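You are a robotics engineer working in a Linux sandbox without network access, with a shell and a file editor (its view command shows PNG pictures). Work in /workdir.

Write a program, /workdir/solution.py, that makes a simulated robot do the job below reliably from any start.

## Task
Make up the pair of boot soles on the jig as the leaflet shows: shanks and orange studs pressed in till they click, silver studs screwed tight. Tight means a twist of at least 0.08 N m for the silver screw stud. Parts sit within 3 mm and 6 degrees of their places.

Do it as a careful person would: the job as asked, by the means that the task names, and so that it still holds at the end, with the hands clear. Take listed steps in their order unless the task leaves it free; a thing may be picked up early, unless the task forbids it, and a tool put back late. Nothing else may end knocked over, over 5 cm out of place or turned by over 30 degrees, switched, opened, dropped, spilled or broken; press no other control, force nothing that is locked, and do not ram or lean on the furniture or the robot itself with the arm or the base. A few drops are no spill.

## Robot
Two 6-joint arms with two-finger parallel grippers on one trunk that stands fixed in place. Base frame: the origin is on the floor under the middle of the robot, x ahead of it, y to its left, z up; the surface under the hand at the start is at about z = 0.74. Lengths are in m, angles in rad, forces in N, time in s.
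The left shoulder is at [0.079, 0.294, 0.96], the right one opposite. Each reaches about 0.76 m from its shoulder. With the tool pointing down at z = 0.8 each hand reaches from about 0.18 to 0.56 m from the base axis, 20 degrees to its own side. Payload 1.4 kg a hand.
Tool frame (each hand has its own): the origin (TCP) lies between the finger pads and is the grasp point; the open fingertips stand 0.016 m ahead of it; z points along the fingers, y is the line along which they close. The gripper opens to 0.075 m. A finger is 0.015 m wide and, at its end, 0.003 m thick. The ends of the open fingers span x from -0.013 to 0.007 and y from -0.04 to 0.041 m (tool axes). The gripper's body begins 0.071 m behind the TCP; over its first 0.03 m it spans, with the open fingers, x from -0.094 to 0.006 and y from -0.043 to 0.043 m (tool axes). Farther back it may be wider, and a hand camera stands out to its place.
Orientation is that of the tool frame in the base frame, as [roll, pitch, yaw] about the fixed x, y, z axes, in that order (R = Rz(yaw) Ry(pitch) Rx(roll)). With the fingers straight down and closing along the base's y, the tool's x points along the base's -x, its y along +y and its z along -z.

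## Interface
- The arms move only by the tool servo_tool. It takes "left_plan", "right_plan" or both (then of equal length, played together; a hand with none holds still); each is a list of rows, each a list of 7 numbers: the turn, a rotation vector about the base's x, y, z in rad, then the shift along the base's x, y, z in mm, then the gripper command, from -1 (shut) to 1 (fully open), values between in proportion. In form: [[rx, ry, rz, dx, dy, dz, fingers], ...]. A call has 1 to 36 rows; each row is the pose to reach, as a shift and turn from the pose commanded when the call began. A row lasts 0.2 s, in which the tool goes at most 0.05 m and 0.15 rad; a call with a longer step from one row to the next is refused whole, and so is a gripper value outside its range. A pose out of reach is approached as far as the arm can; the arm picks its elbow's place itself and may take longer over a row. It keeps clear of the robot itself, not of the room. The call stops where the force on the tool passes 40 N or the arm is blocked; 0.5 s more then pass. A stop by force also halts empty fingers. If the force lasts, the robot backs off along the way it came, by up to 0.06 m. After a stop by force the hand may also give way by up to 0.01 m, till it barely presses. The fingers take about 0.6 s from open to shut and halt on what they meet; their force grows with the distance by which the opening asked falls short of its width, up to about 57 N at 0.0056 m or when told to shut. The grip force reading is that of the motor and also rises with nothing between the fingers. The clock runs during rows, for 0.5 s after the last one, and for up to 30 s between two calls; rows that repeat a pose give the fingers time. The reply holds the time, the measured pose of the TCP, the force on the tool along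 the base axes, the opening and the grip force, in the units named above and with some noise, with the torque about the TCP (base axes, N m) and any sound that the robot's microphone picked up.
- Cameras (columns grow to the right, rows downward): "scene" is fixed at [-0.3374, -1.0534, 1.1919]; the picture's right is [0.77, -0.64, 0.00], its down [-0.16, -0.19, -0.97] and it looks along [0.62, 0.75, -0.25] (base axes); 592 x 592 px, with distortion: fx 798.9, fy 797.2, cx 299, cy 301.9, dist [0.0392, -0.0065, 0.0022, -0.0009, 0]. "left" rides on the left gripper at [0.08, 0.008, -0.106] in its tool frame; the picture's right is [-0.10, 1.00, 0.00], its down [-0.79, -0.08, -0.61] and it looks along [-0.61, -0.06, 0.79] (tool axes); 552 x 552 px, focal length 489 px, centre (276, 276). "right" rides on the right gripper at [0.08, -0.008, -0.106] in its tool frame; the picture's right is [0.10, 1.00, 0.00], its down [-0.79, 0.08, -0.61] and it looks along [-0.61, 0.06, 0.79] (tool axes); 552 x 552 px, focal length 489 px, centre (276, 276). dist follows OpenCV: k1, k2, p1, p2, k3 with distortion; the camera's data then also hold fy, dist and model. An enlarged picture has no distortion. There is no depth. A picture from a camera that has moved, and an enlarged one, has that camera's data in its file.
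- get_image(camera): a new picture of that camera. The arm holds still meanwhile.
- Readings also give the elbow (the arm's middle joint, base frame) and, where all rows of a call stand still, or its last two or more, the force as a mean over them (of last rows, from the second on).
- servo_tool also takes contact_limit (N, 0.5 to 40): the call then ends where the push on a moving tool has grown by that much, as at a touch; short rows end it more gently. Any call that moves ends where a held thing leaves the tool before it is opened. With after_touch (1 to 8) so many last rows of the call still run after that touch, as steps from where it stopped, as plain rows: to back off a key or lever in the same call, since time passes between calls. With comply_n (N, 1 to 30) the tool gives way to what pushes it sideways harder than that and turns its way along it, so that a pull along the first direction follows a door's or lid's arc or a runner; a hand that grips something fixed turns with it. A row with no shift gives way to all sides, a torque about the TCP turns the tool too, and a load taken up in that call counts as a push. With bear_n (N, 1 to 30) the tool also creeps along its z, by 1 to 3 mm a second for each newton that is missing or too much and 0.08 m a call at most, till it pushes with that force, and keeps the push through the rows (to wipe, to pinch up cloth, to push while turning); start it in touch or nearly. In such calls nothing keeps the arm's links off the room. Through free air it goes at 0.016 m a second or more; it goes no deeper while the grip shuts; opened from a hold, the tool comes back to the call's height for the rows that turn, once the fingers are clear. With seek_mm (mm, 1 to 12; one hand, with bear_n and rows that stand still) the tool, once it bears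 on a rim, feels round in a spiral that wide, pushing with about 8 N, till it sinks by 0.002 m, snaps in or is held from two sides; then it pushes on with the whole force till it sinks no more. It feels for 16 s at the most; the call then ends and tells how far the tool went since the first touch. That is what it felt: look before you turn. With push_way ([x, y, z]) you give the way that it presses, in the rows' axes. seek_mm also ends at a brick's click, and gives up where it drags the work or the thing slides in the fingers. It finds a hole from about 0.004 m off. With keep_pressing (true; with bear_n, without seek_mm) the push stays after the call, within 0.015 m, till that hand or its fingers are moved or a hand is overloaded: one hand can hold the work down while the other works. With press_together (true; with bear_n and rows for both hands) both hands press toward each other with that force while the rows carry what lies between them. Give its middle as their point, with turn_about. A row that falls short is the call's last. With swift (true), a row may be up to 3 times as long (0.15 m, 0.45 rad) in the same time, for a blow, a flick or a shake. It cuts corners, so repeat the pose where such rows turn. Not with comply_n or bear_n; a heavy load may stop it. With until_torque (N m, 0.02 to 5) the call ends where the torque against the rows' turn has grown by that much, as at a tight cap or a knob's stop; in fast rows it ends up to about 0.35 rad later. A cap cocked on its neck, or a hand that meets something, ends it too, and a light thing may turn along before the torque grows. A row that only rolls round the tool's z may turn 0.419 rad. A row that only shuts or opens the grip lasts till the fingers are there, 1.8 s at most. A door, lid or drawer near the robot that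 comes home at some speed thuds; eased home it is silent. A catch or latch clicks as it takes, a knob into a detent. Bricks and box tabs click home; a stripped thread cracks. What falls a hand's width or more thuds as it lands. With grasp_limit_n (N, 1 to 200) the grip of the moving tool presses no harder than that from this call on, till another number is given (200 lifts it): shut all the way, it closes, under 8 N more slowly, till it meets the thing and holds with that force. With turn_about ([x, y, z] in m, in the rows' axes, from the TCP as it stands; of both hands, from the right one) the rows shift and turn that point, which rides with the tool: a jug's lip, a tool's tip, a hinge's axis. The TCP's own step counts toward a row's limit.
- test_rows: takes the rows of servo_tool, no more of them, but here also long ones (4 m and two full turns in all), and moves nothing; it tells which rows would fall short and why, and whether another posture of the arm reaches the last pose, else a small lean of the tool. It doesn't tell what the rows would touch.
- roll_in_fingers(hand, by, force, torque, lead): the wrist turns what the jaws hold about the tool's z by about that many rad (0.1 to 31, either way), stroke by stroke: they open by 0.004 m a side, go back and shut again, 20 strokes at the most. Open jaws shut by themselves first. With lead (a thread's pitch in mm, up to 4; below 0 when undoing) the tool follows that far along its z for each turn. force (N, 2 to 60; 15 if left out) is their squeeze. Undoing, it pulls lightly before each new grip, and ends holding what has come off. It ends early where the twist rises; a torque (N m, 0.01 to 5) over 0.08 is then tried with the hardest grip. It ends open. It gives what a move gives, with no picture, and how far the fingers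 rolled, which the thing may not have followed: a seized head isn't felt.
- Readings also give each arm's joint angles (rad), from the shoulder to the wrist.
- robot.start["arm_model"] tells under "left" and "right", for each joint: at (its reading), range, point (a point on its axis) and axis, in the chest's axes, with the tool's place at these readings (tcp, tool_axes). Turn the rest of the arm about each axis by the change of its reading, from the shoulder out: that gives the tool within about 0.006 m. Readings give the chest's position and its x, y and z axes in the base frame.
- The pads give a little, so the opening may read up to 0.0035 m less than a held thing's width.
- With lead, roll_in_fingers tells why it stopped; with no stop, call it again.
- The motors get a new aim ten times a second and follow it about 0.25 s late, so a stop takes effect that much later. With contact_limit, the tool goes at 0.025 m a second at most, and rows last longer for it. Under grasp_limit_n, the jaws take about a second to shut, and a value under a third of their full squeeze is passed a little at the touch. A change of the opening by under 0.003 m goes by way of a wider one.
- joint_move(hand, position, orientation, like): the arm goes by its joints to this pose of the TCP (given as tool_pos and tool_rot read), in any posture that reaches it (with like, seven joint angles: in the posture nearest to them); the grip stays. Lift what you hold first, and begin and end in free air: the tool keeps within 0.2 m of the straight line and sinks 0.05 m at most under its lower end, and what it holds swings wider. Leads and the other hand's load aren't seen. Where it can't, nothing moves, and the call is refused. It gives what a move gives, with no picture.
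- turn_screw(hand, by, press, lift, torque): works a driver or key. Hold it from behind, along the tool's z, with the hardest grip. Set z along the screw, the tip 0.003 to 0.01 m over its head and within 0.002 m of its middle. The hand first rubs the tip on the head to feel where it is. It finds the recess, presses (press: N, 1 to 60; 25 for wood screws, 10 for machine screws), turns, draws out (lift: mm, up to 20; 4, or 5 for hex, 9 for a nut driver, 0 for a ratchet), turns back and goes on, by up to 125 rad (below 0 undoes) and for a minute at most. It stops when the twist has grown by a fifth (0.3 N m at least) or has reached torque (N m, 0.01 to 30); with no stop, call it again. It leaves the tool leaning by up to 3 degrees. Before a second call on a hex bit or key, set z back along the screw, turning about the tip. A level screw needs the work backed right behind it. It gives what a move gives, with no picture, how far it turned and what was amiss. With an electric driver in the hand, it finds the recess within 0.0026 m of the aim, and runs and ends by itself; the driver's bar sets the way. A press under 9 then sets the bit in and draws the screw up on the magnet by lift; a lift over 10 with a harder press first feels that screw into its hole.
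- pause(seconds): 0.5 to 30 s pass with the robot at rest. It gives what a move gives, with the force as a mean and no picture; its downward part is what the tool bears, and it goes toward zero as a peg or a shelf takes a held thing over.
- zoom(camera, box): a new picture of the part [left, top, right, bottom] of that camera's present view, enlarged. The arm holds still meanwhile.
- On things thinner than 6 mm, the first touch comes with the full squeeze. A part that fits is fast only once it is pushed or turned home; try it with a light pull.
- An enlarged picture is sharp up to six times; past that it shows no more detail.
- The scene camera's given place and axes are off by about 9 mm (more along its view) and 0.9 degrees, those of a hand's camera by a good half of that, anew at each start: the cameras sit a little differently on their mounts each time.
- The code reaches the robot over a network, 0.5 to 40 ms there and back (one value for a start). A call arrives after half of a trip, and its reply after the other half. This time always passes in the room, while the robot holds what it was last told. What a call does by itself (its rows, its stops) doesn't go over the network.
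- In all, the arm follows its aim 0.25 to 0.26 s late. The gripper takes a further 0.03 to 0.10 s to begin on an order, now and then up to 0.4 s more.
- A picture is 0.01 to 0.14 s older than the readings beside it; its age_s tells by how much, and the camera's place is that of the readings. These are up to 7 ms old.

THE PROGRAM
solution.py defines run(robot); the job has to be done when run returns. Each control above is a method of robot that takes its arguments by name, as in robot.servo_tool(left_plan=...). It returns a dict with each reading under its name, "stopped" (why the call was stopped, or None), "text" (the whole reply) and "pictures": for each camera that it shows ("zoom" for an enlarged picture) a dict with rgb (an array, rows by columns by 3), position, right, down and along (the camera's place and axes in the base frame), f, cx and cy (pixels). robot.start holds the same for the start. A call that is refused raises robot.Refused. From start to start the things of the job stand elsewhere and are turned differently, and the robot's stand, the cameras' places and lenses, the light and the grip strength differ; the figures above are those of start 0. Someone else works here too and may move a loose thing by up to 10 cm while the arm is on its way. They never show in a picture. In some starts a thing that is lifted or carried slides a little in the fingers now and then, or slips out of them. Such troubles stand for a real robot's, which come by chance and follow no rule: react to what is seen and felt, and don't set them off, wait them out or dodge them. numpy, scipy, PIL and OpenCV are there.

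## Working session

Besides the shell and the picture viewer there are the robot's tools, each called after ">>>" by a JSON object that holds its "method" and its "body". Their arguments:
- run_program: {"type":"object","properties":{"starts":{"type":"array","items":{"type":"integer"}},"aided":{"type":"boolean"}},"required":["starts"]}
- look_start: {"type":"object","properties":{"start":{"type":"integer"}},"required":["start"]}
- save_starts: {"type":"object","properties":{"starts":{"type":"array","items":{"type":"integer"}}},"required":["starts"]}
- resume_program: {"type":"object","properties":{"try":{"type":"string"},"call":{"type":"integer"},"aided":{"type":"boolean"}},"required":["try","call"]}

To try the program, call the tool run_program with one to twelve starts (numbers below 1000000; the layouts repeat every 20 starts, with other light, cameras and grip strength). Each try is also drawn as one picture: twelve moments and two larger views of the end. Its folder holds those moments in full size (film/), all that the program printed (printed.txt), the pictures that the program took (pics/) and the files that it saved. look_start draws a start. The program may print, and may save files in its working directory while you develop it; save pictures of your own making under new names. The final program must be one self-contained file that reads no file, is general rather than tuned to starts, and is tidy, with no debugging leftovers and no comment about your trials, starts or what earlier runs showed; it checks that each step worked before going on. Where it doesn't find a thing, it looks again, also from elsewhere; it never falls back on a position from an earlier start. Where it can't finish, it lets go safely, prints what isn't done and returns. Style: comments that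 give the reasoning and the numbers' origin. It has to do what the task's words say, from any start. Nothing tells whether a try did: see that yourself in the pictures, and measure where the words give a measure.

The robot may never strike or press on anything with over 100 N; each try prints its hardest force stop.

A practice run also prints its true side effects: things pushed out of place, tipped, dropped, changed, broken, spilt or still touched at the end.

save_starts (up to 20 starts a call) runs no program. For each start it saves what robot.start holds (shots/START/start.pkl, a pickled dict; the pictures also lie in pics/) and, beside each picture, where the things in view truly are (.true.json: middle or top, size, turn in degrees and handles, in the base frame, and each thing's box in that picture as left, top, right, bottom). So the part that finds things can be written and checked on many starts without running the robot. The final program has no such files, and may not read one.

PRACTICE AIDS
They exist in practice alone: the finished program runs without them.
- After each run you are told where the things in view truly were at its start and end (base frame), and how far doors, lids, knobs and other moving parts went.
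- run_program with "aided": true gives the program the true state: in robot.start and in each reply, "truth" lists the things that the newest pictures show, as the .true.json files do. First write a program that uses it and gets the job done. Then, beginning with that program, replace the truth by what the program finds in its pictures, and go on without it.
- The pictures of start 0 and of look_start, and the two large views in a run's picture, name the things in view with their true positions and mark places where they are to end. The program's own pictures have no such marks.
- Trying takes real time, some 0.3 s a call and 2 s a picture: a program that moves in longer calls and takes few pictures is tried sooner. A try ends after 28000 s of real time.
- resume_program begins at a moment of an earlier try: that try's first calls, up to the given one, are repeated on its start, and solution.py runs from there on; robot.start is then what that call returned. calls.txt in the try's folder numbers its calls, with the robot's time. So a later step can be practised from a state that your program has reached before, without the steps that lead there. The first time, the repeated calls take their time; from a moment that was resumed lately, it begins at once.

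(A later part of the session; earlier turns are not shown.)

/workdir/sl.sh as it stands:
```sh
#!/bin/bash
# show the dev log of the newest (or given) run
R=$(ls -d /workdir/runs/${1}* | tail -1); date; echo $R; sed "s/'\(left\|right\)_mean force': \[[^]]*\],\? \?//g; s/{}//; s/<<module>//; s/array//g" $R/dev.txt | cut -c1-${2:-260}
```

```bash
cd /workdir; ls; ls runs | tail -20; ./sl.sh 041_start109 220 | head -150
```

```text
__pycache__
build.sh
dev
mont.py
pics
runs
shots
show.py
sl.sh
solution.py
src
src_v1
src_v10
src_v11
src_v2
src_v3
src_v4
src_v5
src_v6
src_v7
src_v8
src_v9
start0
tw.sh
037_start48
037_start62
038_start40
038_start42
038_start48
038_start63
039_start42
040_start40
041_start100
041_start101
041_start102
041_start103
041_start104
041_start105
041_start106
041_start107
041_start108
041_start109
041_start98
041_start99
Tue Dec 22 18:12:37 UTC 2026
/workdir/runs/041_start109
#1 t=3.4  right go<park<use  (14, ([-9.4, -246.9, -18.2])) -> [299.1 -361.5 942.1] F [0.3, 0.0, -0.1] M [-0.01, 0.03, 0.0] w 0.0748 0.1   3.2s
#2 t=7.0  left go<search<survey  (15, ([121.0, 251.3, -112.2])) -> [418.8 401.3 902.0] F [-0.5, 0.7, -0.2] M [0.01, 0.03, -0.02] w 0.0749 0.1   2.8s
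#3 pic 1 left ['search', 'survey'] 2.2s
   fit sight share 0.95 n 585 x [1.9 -0.7 -1.5 -1.5 0.9 -1.1 -0.0 0.8 0.9 -0.4] doubt [0.4 0.1 0.5 0.2 0.1 0.0] T [519.9 349.9 760.7] [-1.5 0.9 -3.1]
   fit <genexpr> share 0.99 n 110 x [-1.6 0.5 -0.5 0.2 0.0 -0.0 -0.1] doubt [0.3 0.6 0.3 0.1 0.2 0.2] T [-1.5 0.1 -0.5] [0.2 0.0 -0.0]
#4 t=11.0  left go<look_again<survey  (14, ([140.1, -48.4, -91.5])) -> [558.4 352.9 809.0] F [0.1, 0.4, 0.2] M [0.0, 0.02, -0.04] w 0.0749 0.0   2.8s
#5 pic 2 left ['look_again', 'survey'] 2.3s
   fit <genexpr> share 0.94 n 409 x [1.3 -1.2 0.5 -0.3 -0.2 -0.6 -0.0 0.4 0.2 -0.6] doubt [0.3 0.0 0.2 0.1 0.0 0.0] T [525.9 356.5 761.9] [-0.4 -0.2 -3.7]
   fit <genexpr> share 1.00 n 111 x [0.0 0.2 -0.0 0.1 -0.0 0.1 -0.1] doubt [0.3 0.6 0.3 0.1 0.2 0.2] T [-0.0 0.0 -0.1] [0.1 -0.0 0.1]
#6 t=12.5  left go<search<survey  (4, ([-1.6, 1.4, 23.0])) -> [554.8 354.1 826.3] F [-1.7, -0.1, -3.1] M [0.01, -0.05, 0.02] w 0.0749 0.1   1.3s
#7 t=16.6  left go<search<survey  (17, ([-153.3, -313.0, 69.4])) -> [404.4 42.2 904.5] F [-0.2, -0.7, 1.1] M [0.02, 0.05, -0.04] w 0.0749 0.0   4.1s
#8 pic 3 left ['search', 'survey'] 1.6s
   fit sight_jig share 0.97 n 161 x [4.0 1.1 -0.6 -0.8 0.3 0.3 -0.2] doubt [0.8 0.2 1.1 0.2 0.1 0.1] T [510.0 14.9 751.3] [-0.8 0.3 0.3]
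   fit sight_jig share 0.97 n 341 x [1.7 -0.1 -1.1 0.0 0.4 0.1 -0.0 -0.0] doubt [0.2 0.1 0.2 0.1 0.1 0.0] T [511.8 14.7 750.4] [-0.8 0.7 0.4]
   fit <genexpr> share 1.00 n 111 x [-0.0 0.0 -0.0 0.0 0.0 0.0 -0.0] doubt [0.3 0.6 0.3 0.1 0.2 0.2] T [-0.0 0.0 0.0] [0.0 0.0 0.0]
#9 t=21.9  left go<look_again<survey  (21, ([102.9, 26.2, -49.9])) -> [509.1 68.3 852.6] F [-1.1, 0.0, -0.3] M [0.01, 0.0, -0.02] w 0.0749 0.2   4.3s
#10 pic 4 left ['look_again', 'survey'] 3.6s
   fit <genexpr> share 0.99 n 271 x [2.2 0.7 0.7 0.0 -0.1 -0.0 -0.0 -0.0 -0.3] doubt [0.1 0.2 0.3 0.1 0.1 0.1] T [515.9 19.7 752.2] [0.0 -0.0 0.3]
   fit <genexpr> share 1.00 n 111 x [0.0 0.0 -0.0 -0.0 -0.0 0.0 -0.1] doubt [0.3 0.6 0.3 0.1 0.2 0.2] T [-0.0 0.0 -0.0] [-0.0 -0.0 0.0]
#11 t=26.4  left go<look_again<survey  (18, ([103.0, 0.8, -26.0])) -> [610.3 68.5 826.6] F [-1.3, 1.2, 0.1] M [0.03, 0.01, -0.03] w 0.0749 0.0   3.3s
#12 pic 5 left ['look_again', 'survey'] 1.9s
   fit <genexpr> share 0.87 n 155 x [0.3 -2.5 -0.1 -0.1 -0.2 0.5 -0.0 -0.0 -0.3] doubt [0.4 0.2 0.2 0.1 0.1 0.1] T [517.1 16.5 751.4] [-0.0 -0.1 1.0]
   fit <genexpr> share 1.00 n 111 x [-0.0 0.1 -0.0 0.0 -0.0 0.0 -0.1] doubt [0.3 0.6 0.3 0.1 0.2 0.2] T [-0.0 0.0 -0.0] [0.0 -0.0 0.0]
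#13 t=29.9  left go<survey<persist  (13, ([-73.4, 8.1, -23.1])) -> [535.2 76.3 803.3] F [-0.7, 1.2, 0.0] M [0.02, 0.03, 0.01] w 0.0749 0.0   3.0s
#14 pic 6 left ['survey', 'persist'] 3.1s
   fit survey share 0.95 n 225 x [1.4 0.7 -0.2 -0.2 -0.1 -0.3 -0.0 -0.0 0.1] doubt [0.3 0.0 0.1 0.1 0.1 0.0] T [516.5 18.4 751.0] [-0.2 -0.2 0.5]
errors [-0.0 0.6 0.0 -1.1 1.3 -0.5 0.2 0.2 0.5 -0.1 -1.1] mount [81.5 7.4 -105.9] jig [516.5 18.4 751.0] [-0.2 -0.2 0.5]
#15 t=35.0  left go<park<use  (22, ([-240.4, 279.9, 137.8])) -> [295.9 357.5 940.6] F [-0.5, 0.3, 1.1] M [0.03, 0.01, -0.05] w 0.0749 0.1   4.5s
#16 t=37.9  right go<search<survey  (11, ([120.0, -40.0, -40.0])) -> [419.7 -401.1 902.3] F [-0.3, -0.4, 0.7] M [0.0, 0.02, 0.04] w 0.0748 0.1   3.7s
#17 pic 7 right ['search', 'survey'] 2.0s
   fit sight share 0.98 n 605 x [14.1 -1.1 -4.3 0.9 3.2 -0.2 -0.0 0.7 0.7 -0.4] doubt [0.3 0.1 0.4 0.2 0.1 0.0] T [508.5 -432.7 760.0] [0.7 3.3 5.8]
   fit <genexpr> share 0.98 n 109 x [-4.3 2.3 -3.3 -0.2 -0.3 0.1 -0.3] doubt [0.3 0.5 0.3 0.1 0.2 0.2] T [-4.8 2.5 -3.7] [-0.2 -0.3 0.1]
#18 t=41.8  right go<look_again<survey  (14, ([132.6, -31.5, -96.9])) -> [551.1 -431.3 802.7] F [-0.4, 0.1, 0.3] M [0.04, 0.04, 0.03] w 0.0748 0.0   3.5s
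#19 pic 8 right ['look_again', 'survey'] 3.0s
   fit <genexpr> share 0.96 n 425 x [2.4 -5.1 0.5 -0.8 -0.3 0.0 -0.0 0.3 0.6 -0.4] doubt [0.3 0.0 0.1 0.1 0.0 0.0] T [530.1 -443.7 761.8] [-0.8 -0.3 5.9]
   fit <genexpr> share 1.00 n 111 x [0.1 0.0 -0.0 0.0 -0.1 0.0 -0.2] doubt [0.3 0.5 0.3 0.1 0.2 0.2] T [-0.0 0.0 -0.1] [0.0 -0.1 0.0]
#20 t=43.3  right go<search<survey  (4, ([-1.4, 0.2, 22.1])) -> [550.4 -430.9 819.5] F [0.4, 0.2, -1.4] M [-0.01, -0.02, 0.02] w 0.0748 0.0   1.7s
#21 t=47.8  right go<search<survey  (19, ([-152.7, 381.4, 74.7])) -> [398.0 -49.3 902.2] F [0.0, -1.5, 0.2] M [0.03, 0.02, -0.01] w 0.0748 0.0   4.0s
#22 pic 9 right ['search', 'survey'] 2.2s
   fit sight_jig share 0.90 n 171 x [-4.1 -1.7 2.5 1.0 -0.8 0.1 -0.1] doubt [0.9 0.3 1.1 0.2 0.1 0.1] T [515.9 20.3 753.3] [1.0 -0.8 0.1]
   fit sight_jig share 0.97 n 333 x [5.4 0.5 -1.6 -0.2 1.2 -0.2 -0.0 -0.0] doubt [0.2 0.1 0.2 0.1 0.1 0.0] T [521.3 20.9 752.8] [0.8 0.4 -0.1]
   fit <genexpr> share 1.00 n 111 x [-0.0 -0.0 0.0 0.0 0.0 -0.0 -0.2] doubt [0.3 0.5 0.3 0.1 0.2 0.2] T [-0.0 -0.0 0.0] [0.0 0.0 -0.0]
#23 t=53.0  right go<look_again<survey  (21, ([110.5, 10.0, -51.2])) -> [509.3 -40.9 851.3] F [-1.2, 0.2, 0.0] M [0.01, 0.03, 0.0] w 0.0748 0.1   4.5s
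#24 pic 10 right ['look_again', 'survey'] 2.7s
   fit <genexpr> share 0.98 n 293 x [3.5 1.0 1.2 0.1 -0.1 -0.0 -0.0 -0.0 -0.4] doubt [0.1 0.2 0.3 0.1 0.1 0.1] T [525.0 18.6 752.7] [0.1 -0.1 0.0]
   fit <genexpr> share 0.96 n 107 x [0.0 0.0 0.0 0.0 0.0 0.0 -0.2] doubt [0.3 0.5 0.3 0.1 0.2 0.2] T [0.0 -0.0 0.0] [0.0 0.0 0.0]
#25 t=57.5  right go<look_again<survey  (18, ([104.6, 1.8, -30.2])) -> [612.2 -40.0 819.0] F [-1.9, 0.0, 0.1] M [-0.01, 0.04, 0.05] w 0.0748 0.0   4.3s
#26 pic 11 right ['look_again', 'survey'] 2.2s
   fit <genexpr> share 0.87 n 162 x [1.3 2.1 -0.0 0.3 0.0 0.1 -0.0 -0.0 -0.4] doubt [0.3 0.2 0.2 0.1 0.1 0.1] T [527.9 21.2 751.7] [0.4 -0.0 -0.3]
   fit <genexpr> share 0.95 n 105 x [0.0 0.1 0.1 -0.0 -0.0 0.0 -0.2] doubt [0.3 0.5 0.3 0.1 0.2 0.2] T [-0.0 0.0 0.0] [-0.0 -0.0 0.0]
#27 t=61.1  right go<survey<persist  (13, ([-72.7, -10.6, -19.3])) -> [541.0 -50.4 800.4] F [-1.0, -1.0, 0.6] M [0.0, 0.02, 0.04] w 0.0748 0.2   3.2s
#28 pic 12 right ['survey', 'persist'] 2.6s
   fit survey share 0.96 n 226 x [0.1 -0.5 -0.6 -0.0 -0.2 -0.1 -0.0 -0.0 0.3] doubt [0.3 0.0 0.1 0.1 0.1 0.0] T [525.6 18.9 750.6] [0.0 -0.1 -0.1]
errors [-0.0 1.3 -0.8 -2.9 -0.1 1.1 -0.0 -0.0 1.1 0.0 -1.1] mount [83.5 -9.8 -102.2] jig [525.6 18.9 750.6] [0.0 -0.1 -0.1]
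CHECKPOINT before 1 28
===== 1 right right sole 17:25:14
   PLAN right sole turn 0 shift 0 [28.0 -0.0 -0.0]
#29 t=62.6  right go<take<once  (4, ([0.3, -1.7, 23.7])) -> [541.2 -51.6 816.0] F [-0.7, -0.4, -1.0] M [0.03, -0.05, -0.03] w 0.0748 0.1   1.4s
#30 t=66.8  right go<take<once  (18, ([-6.0, -393.7, -33.5])) -> [532.7 -444.2 790.1] F [-1.7, 0.5, 0.7] M [-0.01, 0.03, 0.03] w 0.0748 0.2   3.8s
#31 pic 13 right ['see_loose', 'take'] 1.7s
   fit see_loose share 0.98 n 500 x [-0.3 -0.2 -0.3 -0.0 -0.0 -0.2 -0.0 0.4 0.6 -0.3] doubt [0.1 0.0 0.1 0.1 0.0 0.0] T [528.3 -441.5 761.2] [-0.0 -0.0 4.9]
#32 t=69.3  right land<take<once  (9, ([10.3, 4.1, -21.9])) -> [543.4 -439.0 769.2] F [-5.2, 1.1, 1.3] M [0.02, 0.04, 0.08] w 0.0748 0.0   2.4s
   LAND lead [2.3 0.0 -1.8] [-0.2 -0.4 -0.3] off [0.1 1.2 1.0] [0.4 0.2 0.3]
#33 pic 14 right ['see_loose', 'take'] 1.3s
   fit see_loose share 0.93 n 494 x [-0.1 0.1 -0.2 -0.0 -0.1 -0.1 -0.0 0.3 0.8 -0.3] doubt [0.1 0.0 0.1 0.1 0.0 0.0] T [528.2 -441.4 760.9] [-0.0 -0.1 4.8]
#34 t=71.8  right land<settle<take  (9, ([-0.3, -0.6, -2.3])) -> [545.2 -440.5 766.8] F [-1.0, -0.2, 0.2] M [0.04, 0.01, 0.0] w 0.0748 0.2   2.3s
   LAND lead [1.0 -0.1 -2.1] [-0.2 -0.2 -0.2] off [2.3 0.2 0.5] [-0.1 -0.3 -0.1]
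#35 t=74.3  right land<settle<take  (10, ([-1.4, 0.3, -0.3])) -> [542.7 -439.9 767.0] F [-0.7, -0.1, -0.5] M [0.0, 0.04, 0.02] w 0.0748 0.1   2.5s
   LAND lead [1.1 -0.1 -2.4] [-0.2 -0.0 -0.2] off [-0.2 0.0 0.6] [0.1 -0.2 -0.1]
#36 t=75.7  right jaws<take<once  (3, ([0.0, 0.0, 0.0])) -> [542.9 -440.3 766.2] F [-0.5, -0.5, -0.1] M [0.06, 0.09, 0.01] w 0.0503 52.5   4.2s
#37 t=80.7  right go<enter<once  (22, ([-2.6, 390.6, 37.4])) -> [532.7 -53.4 795.5] F [-2.0, -1.9, -1.8] M [-0.04, 0.1, 0.01] w 0.0503 53.0   9.1s
#38 pic 15 right ['see_work', 'enter'] 2.7s
   fit measure share 0.94 n 381 x [0.4 -0.5 0.1 -0.0 -0.2 0.2 -0.0 0.3 0.0 -0.4] doubt [0.1 0.0 0.1 0.1 0.0 0.0] T [516.7 -43.3 789.8] [-0.5 1.7 0.5]
   fit see_jig share 0.92 n 71 x [0.2 0.5 0.5 -0.0 -0.1 -0.0 -0.0 0.0 0.3] doubt [0.4 0.2 0.2 0.1 0.1 0.1] T [525.8 19.3 751.1] [0.0 -0.2 -0.1]
#39 t=83.2  right land<enter<once  (9, ([9.3, 8.7, -2.7])) -> [544.4 -43.2 793.2] F [-1.9, -1.6, -1.5] M [0.01, 0.08, 0.03] w 0.0503 53.4   3.5s
   LAND lead [7.4 -0.9 6.1] [0.5 -2.0 -0.5] off [2.5 0.3 0.9] [0.1 -0.1 0.1]
#40 pic 16 right ['see_work', 'enter'] 1.3s
   fit measure share 0.90 n 366 x [0.0 -0.0 0.0 -0.0 0.0 -0.0 -0.0 0.3 0.0 -0.4] doubt [0.1 0.0 0.1 0.1 0.0 0.0] T [528.4 -32.9 787.0] [0.1 -0.3 0.0]
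   fit see_jig share 0.94 n 82 x [0.1 0.5 0.3 -0.0 -0.0 -0.0 -0.0 0.0 0.3] doubt [0.4 0.2 0.2 0.1 0.1 0.1] T [525.7 19.4 750.9] [-0.0 -0.2 -0.1]
#41 t=85.7  right land<enter<once  (9, ([-1.4, -0.8, -0.8])) -> [541.2 -45.7 792.1] F [-1.4, -1.5, -1.5] M [0.0, 0.1, 0.02] w 0.0503 52.8   3.5s
   LAND lead [8.2 -0.5 6.1] [0.5 -2.1 -0.4] off [-1.2 -0.5 -0.0] [0.0 0.2 -0.1]
#42 pic 17 right ['see_work', 'enter'] 1.4s
   fit measure share 0.92 n 372 x [0.1 0.0 -0.0 0.0 -0.0 0.0 -0.0 0.3 0.0 -0.3] doubt [0.1 0.0 0.1 0.1 0.0 0.0] T [525.4 -35.2 785.9] [0.1 0.0 -0.2]
   fit see_jig share 0.93 n 78 x [0.1 0.0 0.3 0.0 -0.0 -0.1 -0.0 0.0 0.2] doubt [0.4 0.2 0.2 0.1 0.1 0.1] T [525.8 19.0 750.9] [0.0 -0.2 -0.2]
#43 t=88.3  right land<enter<once  (10, ([0.5, 0.2, -0.0])) -> [541.6 -44.9 792.8] F [-2.0, 0.6, -1.2] M [0.02, 0.11, 0.01] w 0.0503 52.6   3.9s
   LAND lead [8.4 -0.8 5.7] [0.5 -2.0 -0.3] off [-0.3 0.4 0.7] [-0.1 -0.1 -0.1]
#44 pic 18 right ['see_work', 'enter'] 2.1s
   fit measure share 0.91 n 371 x [-0.0 -0.0 0.0 -0.0 0.0 -0.0 -0.0 0.3 0.0 -0.4] doubt [0.1 0.0 0.1 0.1 0.0 0.0] T [525.7 -34.4 786.6] [-0.0 -0.3 -0.3]
   fit see_jig share 0.92 n 77 x [0.2 0.1 0.7 -0.0 -0.1 -0.0 -0.0 0.0 0.4] doubt [0.4 0.2 0.2 0.1 0.1 0.1] T [525.9 19.0 751.2] [0.0 -0.2 -0.1]
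#45 t=91.2  right press<enter<once  (11, ([-4.4, -2.4, -8.9])) -> [541.1 -45.7 784.7] F [0.6, 0.7, -0.9] M [-0.03, 0.07, 0.0] w 0.0503 53.6   4.2s
   PRESS (2,) {'stir': 1.5} moved [-0.8 -0.5 -8.3] [-0.6 0.4 -0.3]
#46 pic 19 right ['see_work', 'enter'] 1.5s
   fit measure share 0.93 n 377 x [0.1 0.0 -0.0 0.0 0.0 0.0 -0.0 0.3 0.0 -0.3] doubt [0.1 0.0 0.1 0.1 0.0 0.0] T [525.3 -35.2 778.4] [-0.6 0.1 -0.6]
   fit see_jig share 0.92 n 70 x [0.2 0.1 0.6 -0.0 -0.1 -0.1 -0.0 0.0 0.3] doubt [0.5 0.2 0.2 0.1 0.1 0.1] T [525.9 19.0 751.1] [0.0 -0.2 -0.1]
   MISS right sole [[-0.4, -0.0, 18.3], [-0.9, -0.8, 17.6]] lean [-0.6 0.3 -0.4] held [30.4 1.4 -4.0] tilt 28.1
#47 t=93.1  right creep<enter<once  (6, ([0.4, 0.3, -11.1])) -> [541.2 -45.7 775.3] F [0.2, 0.3, -1.0] M [-0.05, 0.08, -0.01] w 0.0503 52.9   2.8s
   CREEP enter way [0.5 0.1 -11.1] [0.6 -0.3 0.5] off [-0.4 -0.3 1.8] [-0.1 -0.0 -0.1]
#48 t=95.8  right press<enter<once  (11, ([-0.0, -0.0, -0.0])) -> [541.7 -46.4 771.1] F [1.4, 0.3, -2.3] M [0.01, 0.0, -0.03] w 0.0503 53.0   4.3s
   PRESS (0,) {'stir': 1} moved [0.1 -0.9 -4.2] [0.1 0.0 0.1]
#49 pic 20 right ['see_work', 'enter'] 2.9s
   fit measure share 0.91 n 368 x [-0.2 -0.0 0.2 -0.1 0.1 -0.0 -0.0 0.3 0.0 -0.7] doubt [0.1 0.0 0.1 0.1 0.0 0.0] T [525.9 -36.2 765.0] [-0.0 -0.1 -0.1]
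   fit see_jig share 0.91 n 59 x [0.2 -0.8 0.6 -0.0 -0.1 -0.1 -0.0 0.0 0.3] doubt [0.5 0.2 0.1 0.1 0.1 0.1] T [525.8 18.2 751.1] [0.0 -0.2 -0.2]
   MISS right sole [[0.0, -0.4, 5.0], [0.0, -0.3, 4.8]] lean [-0.0 0.1 0.0] held [30.5 1.4 -4.3] tilt 28.3
#50 t=97.5  right creep<lower<once  (5, ([-0.1, 1.2, -7.8])) -> [541.1 -45.1 766.7] F [-0.8, -1.7, -1.3] M [-0.02, 0.11, -0.02] w 0.0503 52.5   2.2s
   CREEP lower way [0.4 1.1 -7.8] [0.0 -0.1 0.0] off [-0.4 0.3 3.4] [-0.1 0.2 0.2]
#51 pic 21 right ['see_work', 'lower'] 1.2s
   fit measure share 0.90 n 362 x [-0.1 0.0 0.1 0.0 0.0 0.0 -0.0 0.1 0.0 -0.8] doubt [0.1 0.0 0.1 0.1 0.0 0.0] T [525.2 -35.0 760.7] [-0.1 0.0 0.1]
   fit see_jig share 0.88 n 51 x [0.1 0.6 0.5 -0.0 -0.0 0.0 -0.0 0.0 0.1] doubt [0.5 0.3 0.1 0.2 0.1 0.1] T [525.8 19.4 751.0] [0.0 -0.2 -0.1]
   MISS right sole [[-0.7, -0.1, 0.7], [-0.5, 0.2, 0.3]] lean [-0.1 0.2 0.1] held [30.5 1.4 -4.4] tilt 28.2
#52 t=99.0  right jaws<let_go<lay  (3, ([0.0, 0.0, 0.0])) -> [543.0 -43.7 768.6] F [-0.4, -0.6, 0.2] M [0.01, 0.05, 0.04] w 0.0634 0.2   1.5s
#53 t=104.4  right go<park<use  (24, ([-261.2, -315.2, 169.7])) -> [283.4 -358.4 941.6] F [0.1, 0.4, 0.3] M [-0.02, 0.03, 0.0] w 0.0634 0.1   5.2s
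CHECKPOINT before 2 53
===== 2 left left sole 17:26:28
   PLAN left sole turn 0 shift 0 [28.0 0.0 0.0]
#54 t=108.0  left go<take<once  (15, ([247.2, 5.3, -147.0])) -> [542.7 361.5 794.5] F [-1.7, -0.2, 0.7] M [-0.01, 0.03, -0.01] w 0.0749 0.1   4.6s
#55 pic 22 left ['see_loose', 'take'] 1.4s
   fit see_loose share 0.95 n 433 x [-1.8 0.2 -0.0 -0.1 0.0 0.4 -0.0 0.5 0.3 -0.3] doubt [0.2 0.0 0.1 0.1 0.0 0.0] T [523.2 357.2 761.5] [-0.1 0.0 -3.8]
#56 t=110.5  left land<take<once  (9, ([7.2, -6.8, -22.9])) -> [549.6 353.2 771.9] F [-1.2, 0.1, 0.3] M [-0.01, 0.0, -0.02] w 0.0749 0.0   2.3s
   LAND lead [1.9 -0.5 -2.6] [0.1 -0.2 0.2] off [-0.4 -1.5 0.3] [-0.2 0.1 -0.2]
#57 pic 23 left ['see_loose', 'take'] 1.5s
   fit see_loose share 0.93 n 472 x [0.2 0.2 -0.1 0.1 -0.1 0.1 -0.0 0.4 0.6 -0.4] doubt [0.1 0.0 0.1 0.1 0.0 0.0] T [523.4 357.3 761.3] [0.0 -0.1 -3.7]
#58 t=113.0  left land<settle<take  (9, ([0.4, 1.1, -1.8])) -> [551.1 354.1 769.3] F [-1.2, 0.0, 1.0] M [0.02, 0.01, -0.05] w 0.0749 0.1   2.4s
   LAND lead [1.4 0.1 -2.2] [0.2 -0.0 0.1] off [0.9 -0.9 -0.6] [-0.2 -0.2 0.1]
#59 t=114.3  left jaws<take<once  (3, ([0.0, 0.0, 0.0])) -> [552.7 354.4 769.4] F [0.0, 0.7, 1.1] M [0.06, 0.06, -0.02] w 0.0505 52.8   2.3s
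#60 t=119.0  left go<enter<once  (20, ([-9.8, -278.1, 37.0])) -> [534.1 79.2 799.4] F [-0.9, 1.7, -0.8] M [-0.02, 0.06, -0.04] w 0.0505 52.1   7.8s
#61 pic 24 left ['see_work', 'enter'] 2.6s
   fit measure share 0.96 n 363 x [1.4 0.6 0.0 -0.1 -0.0 0.3 -0.0 0.3 0.0 -0.8] doubt [0.1 0.0 0.1 0.1 0.0 0.0] T [508.2 79.6 791.8] [0.3 1.6 0.3]
   fit see_jig share 0.93 n 232 x [0.1 0.0 0.2 0.0 -0.1 0.1 -0.0 0.3 -0.0 0.2 0.8 -0.4] doubt [0.3 0.1 0.2 0.1 0.1 0.1] T [516.6 18.4 751.2] [-0.1 -0.2 0.6]
#62 t=121.5  left land<enter<once  (9, ([8.0, -7.3, -4.8])) -> [543.0 73.6 795.9] F [-0.3, 0.6, -1.0] M [0.02, 0.11, -0.02] w 0.0505 52.4   3.4s
   LAND lead [8.4 -0.2 4.2] [-0.5 -1.9 0.4] off [-0.0 1.9 1.3] [-0.2 0.2 0.2]
#63 pic 25 left ['see_work', 'enter'] 1.1s
   fit measure share 0.95 n 359 x [0.0 -0.0 0.0 0.0 0.0 0.0 -0.0 0.4 0.0 -0.8] doubt [0.1 0.0 0.1 0.1 0.0 0.0] T [517.3 73.7 787.5] [-0.3 0.0 0.8]
   fit see_jig share 0.91 n 237 x [0.1 -0.3 0.3 0.0 0.0 0.0 -0.0 0.2 -0.0 0.2 0.8 -0.4] doubt [0.3 0.1 0.2 0.1 0.1 0.1] T [516.6 18.1 751.3] [-0.2 -0.1 0.5]
#64 t=124.2  left land<enter<once  (10, ([-0.4, -1.3, -0.7])) -> [542.2 71.2 794.1] F [-1.0, 0.6, -1.2] M [0.01, 0.06, -0.04] w 0.0505 52.5   3.8s
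   LAND lead [8.4 0.1 4.5] [-0.4 -1.8 0.3] off [0.0 -0.4 -0.5] [-0.2 -0.2 0.1]
#65 pic 26 left ['see_work', 'enter'] 1.2s
   fit measure share 0.96 n 362 x [0.0 -0.0 -0.0 -0.0 0.0 0.0 -0.0 0.4 0.0 -0.8] doubt [0.1 0.0 0.1 0.1 0.0 0.0] T [516.6 71.3 785.5] [-0.4 -0.3 0.7]
   fit see_jig share 0.92 n 228 x [0.1 -0.1 0.2 0.0 -0.0 0.0 0.0 0.1 -0.0 0.1 0.8 -0.4] doubt [0.3 0.1 0.2 0.1 0.1 0.1] T [516.6 18.2 751.3] [-0.2 -0.2 0.6]
#66 t=127.0  left press<enter<once  (11, ([-5.0, 2.6, -8.8])) -> [540.9 73.2 786.0] F [0.8, -0.6, -0.6] M [0.0, 0.09, 0.01] w 0.0505 52.7   5.9s
   PRESS (2,) {'stir': 1.5} moved [-2.0 1.3 -8.1] [0.6 0.6 0.3]
#67 pic 27 left ['see_work', 'enter'] 2.9s
   fit measure share 0.97 n 365 x [-0.0 0.0 -0.0 0.0 0.0 0.0 -0.0 0.4 0.0 -0.8] doubt [0.1 0.0 0.1 0.1 0.0 0.0] T [515.3 73.3 777.7] [0.2 0.2 1.0]
   fit see_jig share 0.89 n 196 x [0.1 0.7 -0.0 0.0 0.0 0.1 0.0 0.1 -0.0 0.1 0.8 -0.4] doubt [0.4 0.1 0.2 0.1 0.1 0.1] T [516.6 19.1 751.1] [-0.1 -0.1 0.6]
   MISS left sole [[-0.7, -0.1, 17.8], [-1.1, 0.7, 17.1]] lean [0.4 0.3 0.4] held [31.7 -1.6 -5.3] tilt 28.4
#68 t=128.9  left creep<enter<once  (6, ([0.7, -1.2, -10.4])) -> [541.1 72.4 777.3] F [0.5, 0.6, -2.2] M [0.04, 0.07, -0.02] w 0.0505 52.2   3.7s
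   CREEP enter way [1.1 -0.8 -10.4] [-0.4 -0.4 -0.4] off [-0.6 0.2 1.7] [0.2 0.2 0.0]
#69 t=131.7  left press<enter<once  (11, ([-0.0, 0.0, -0.0])) -> [540.7 71.7 774.3] F [1.3, -0.1, -1.8] M [0.05, 0.08, -0.04] w 0.0505 52.6   5.1s
   PRESS (0,) {'stir': 1} moved [-0.1 -0.8 -3.0] [0.1 -0.1 0.1]
```

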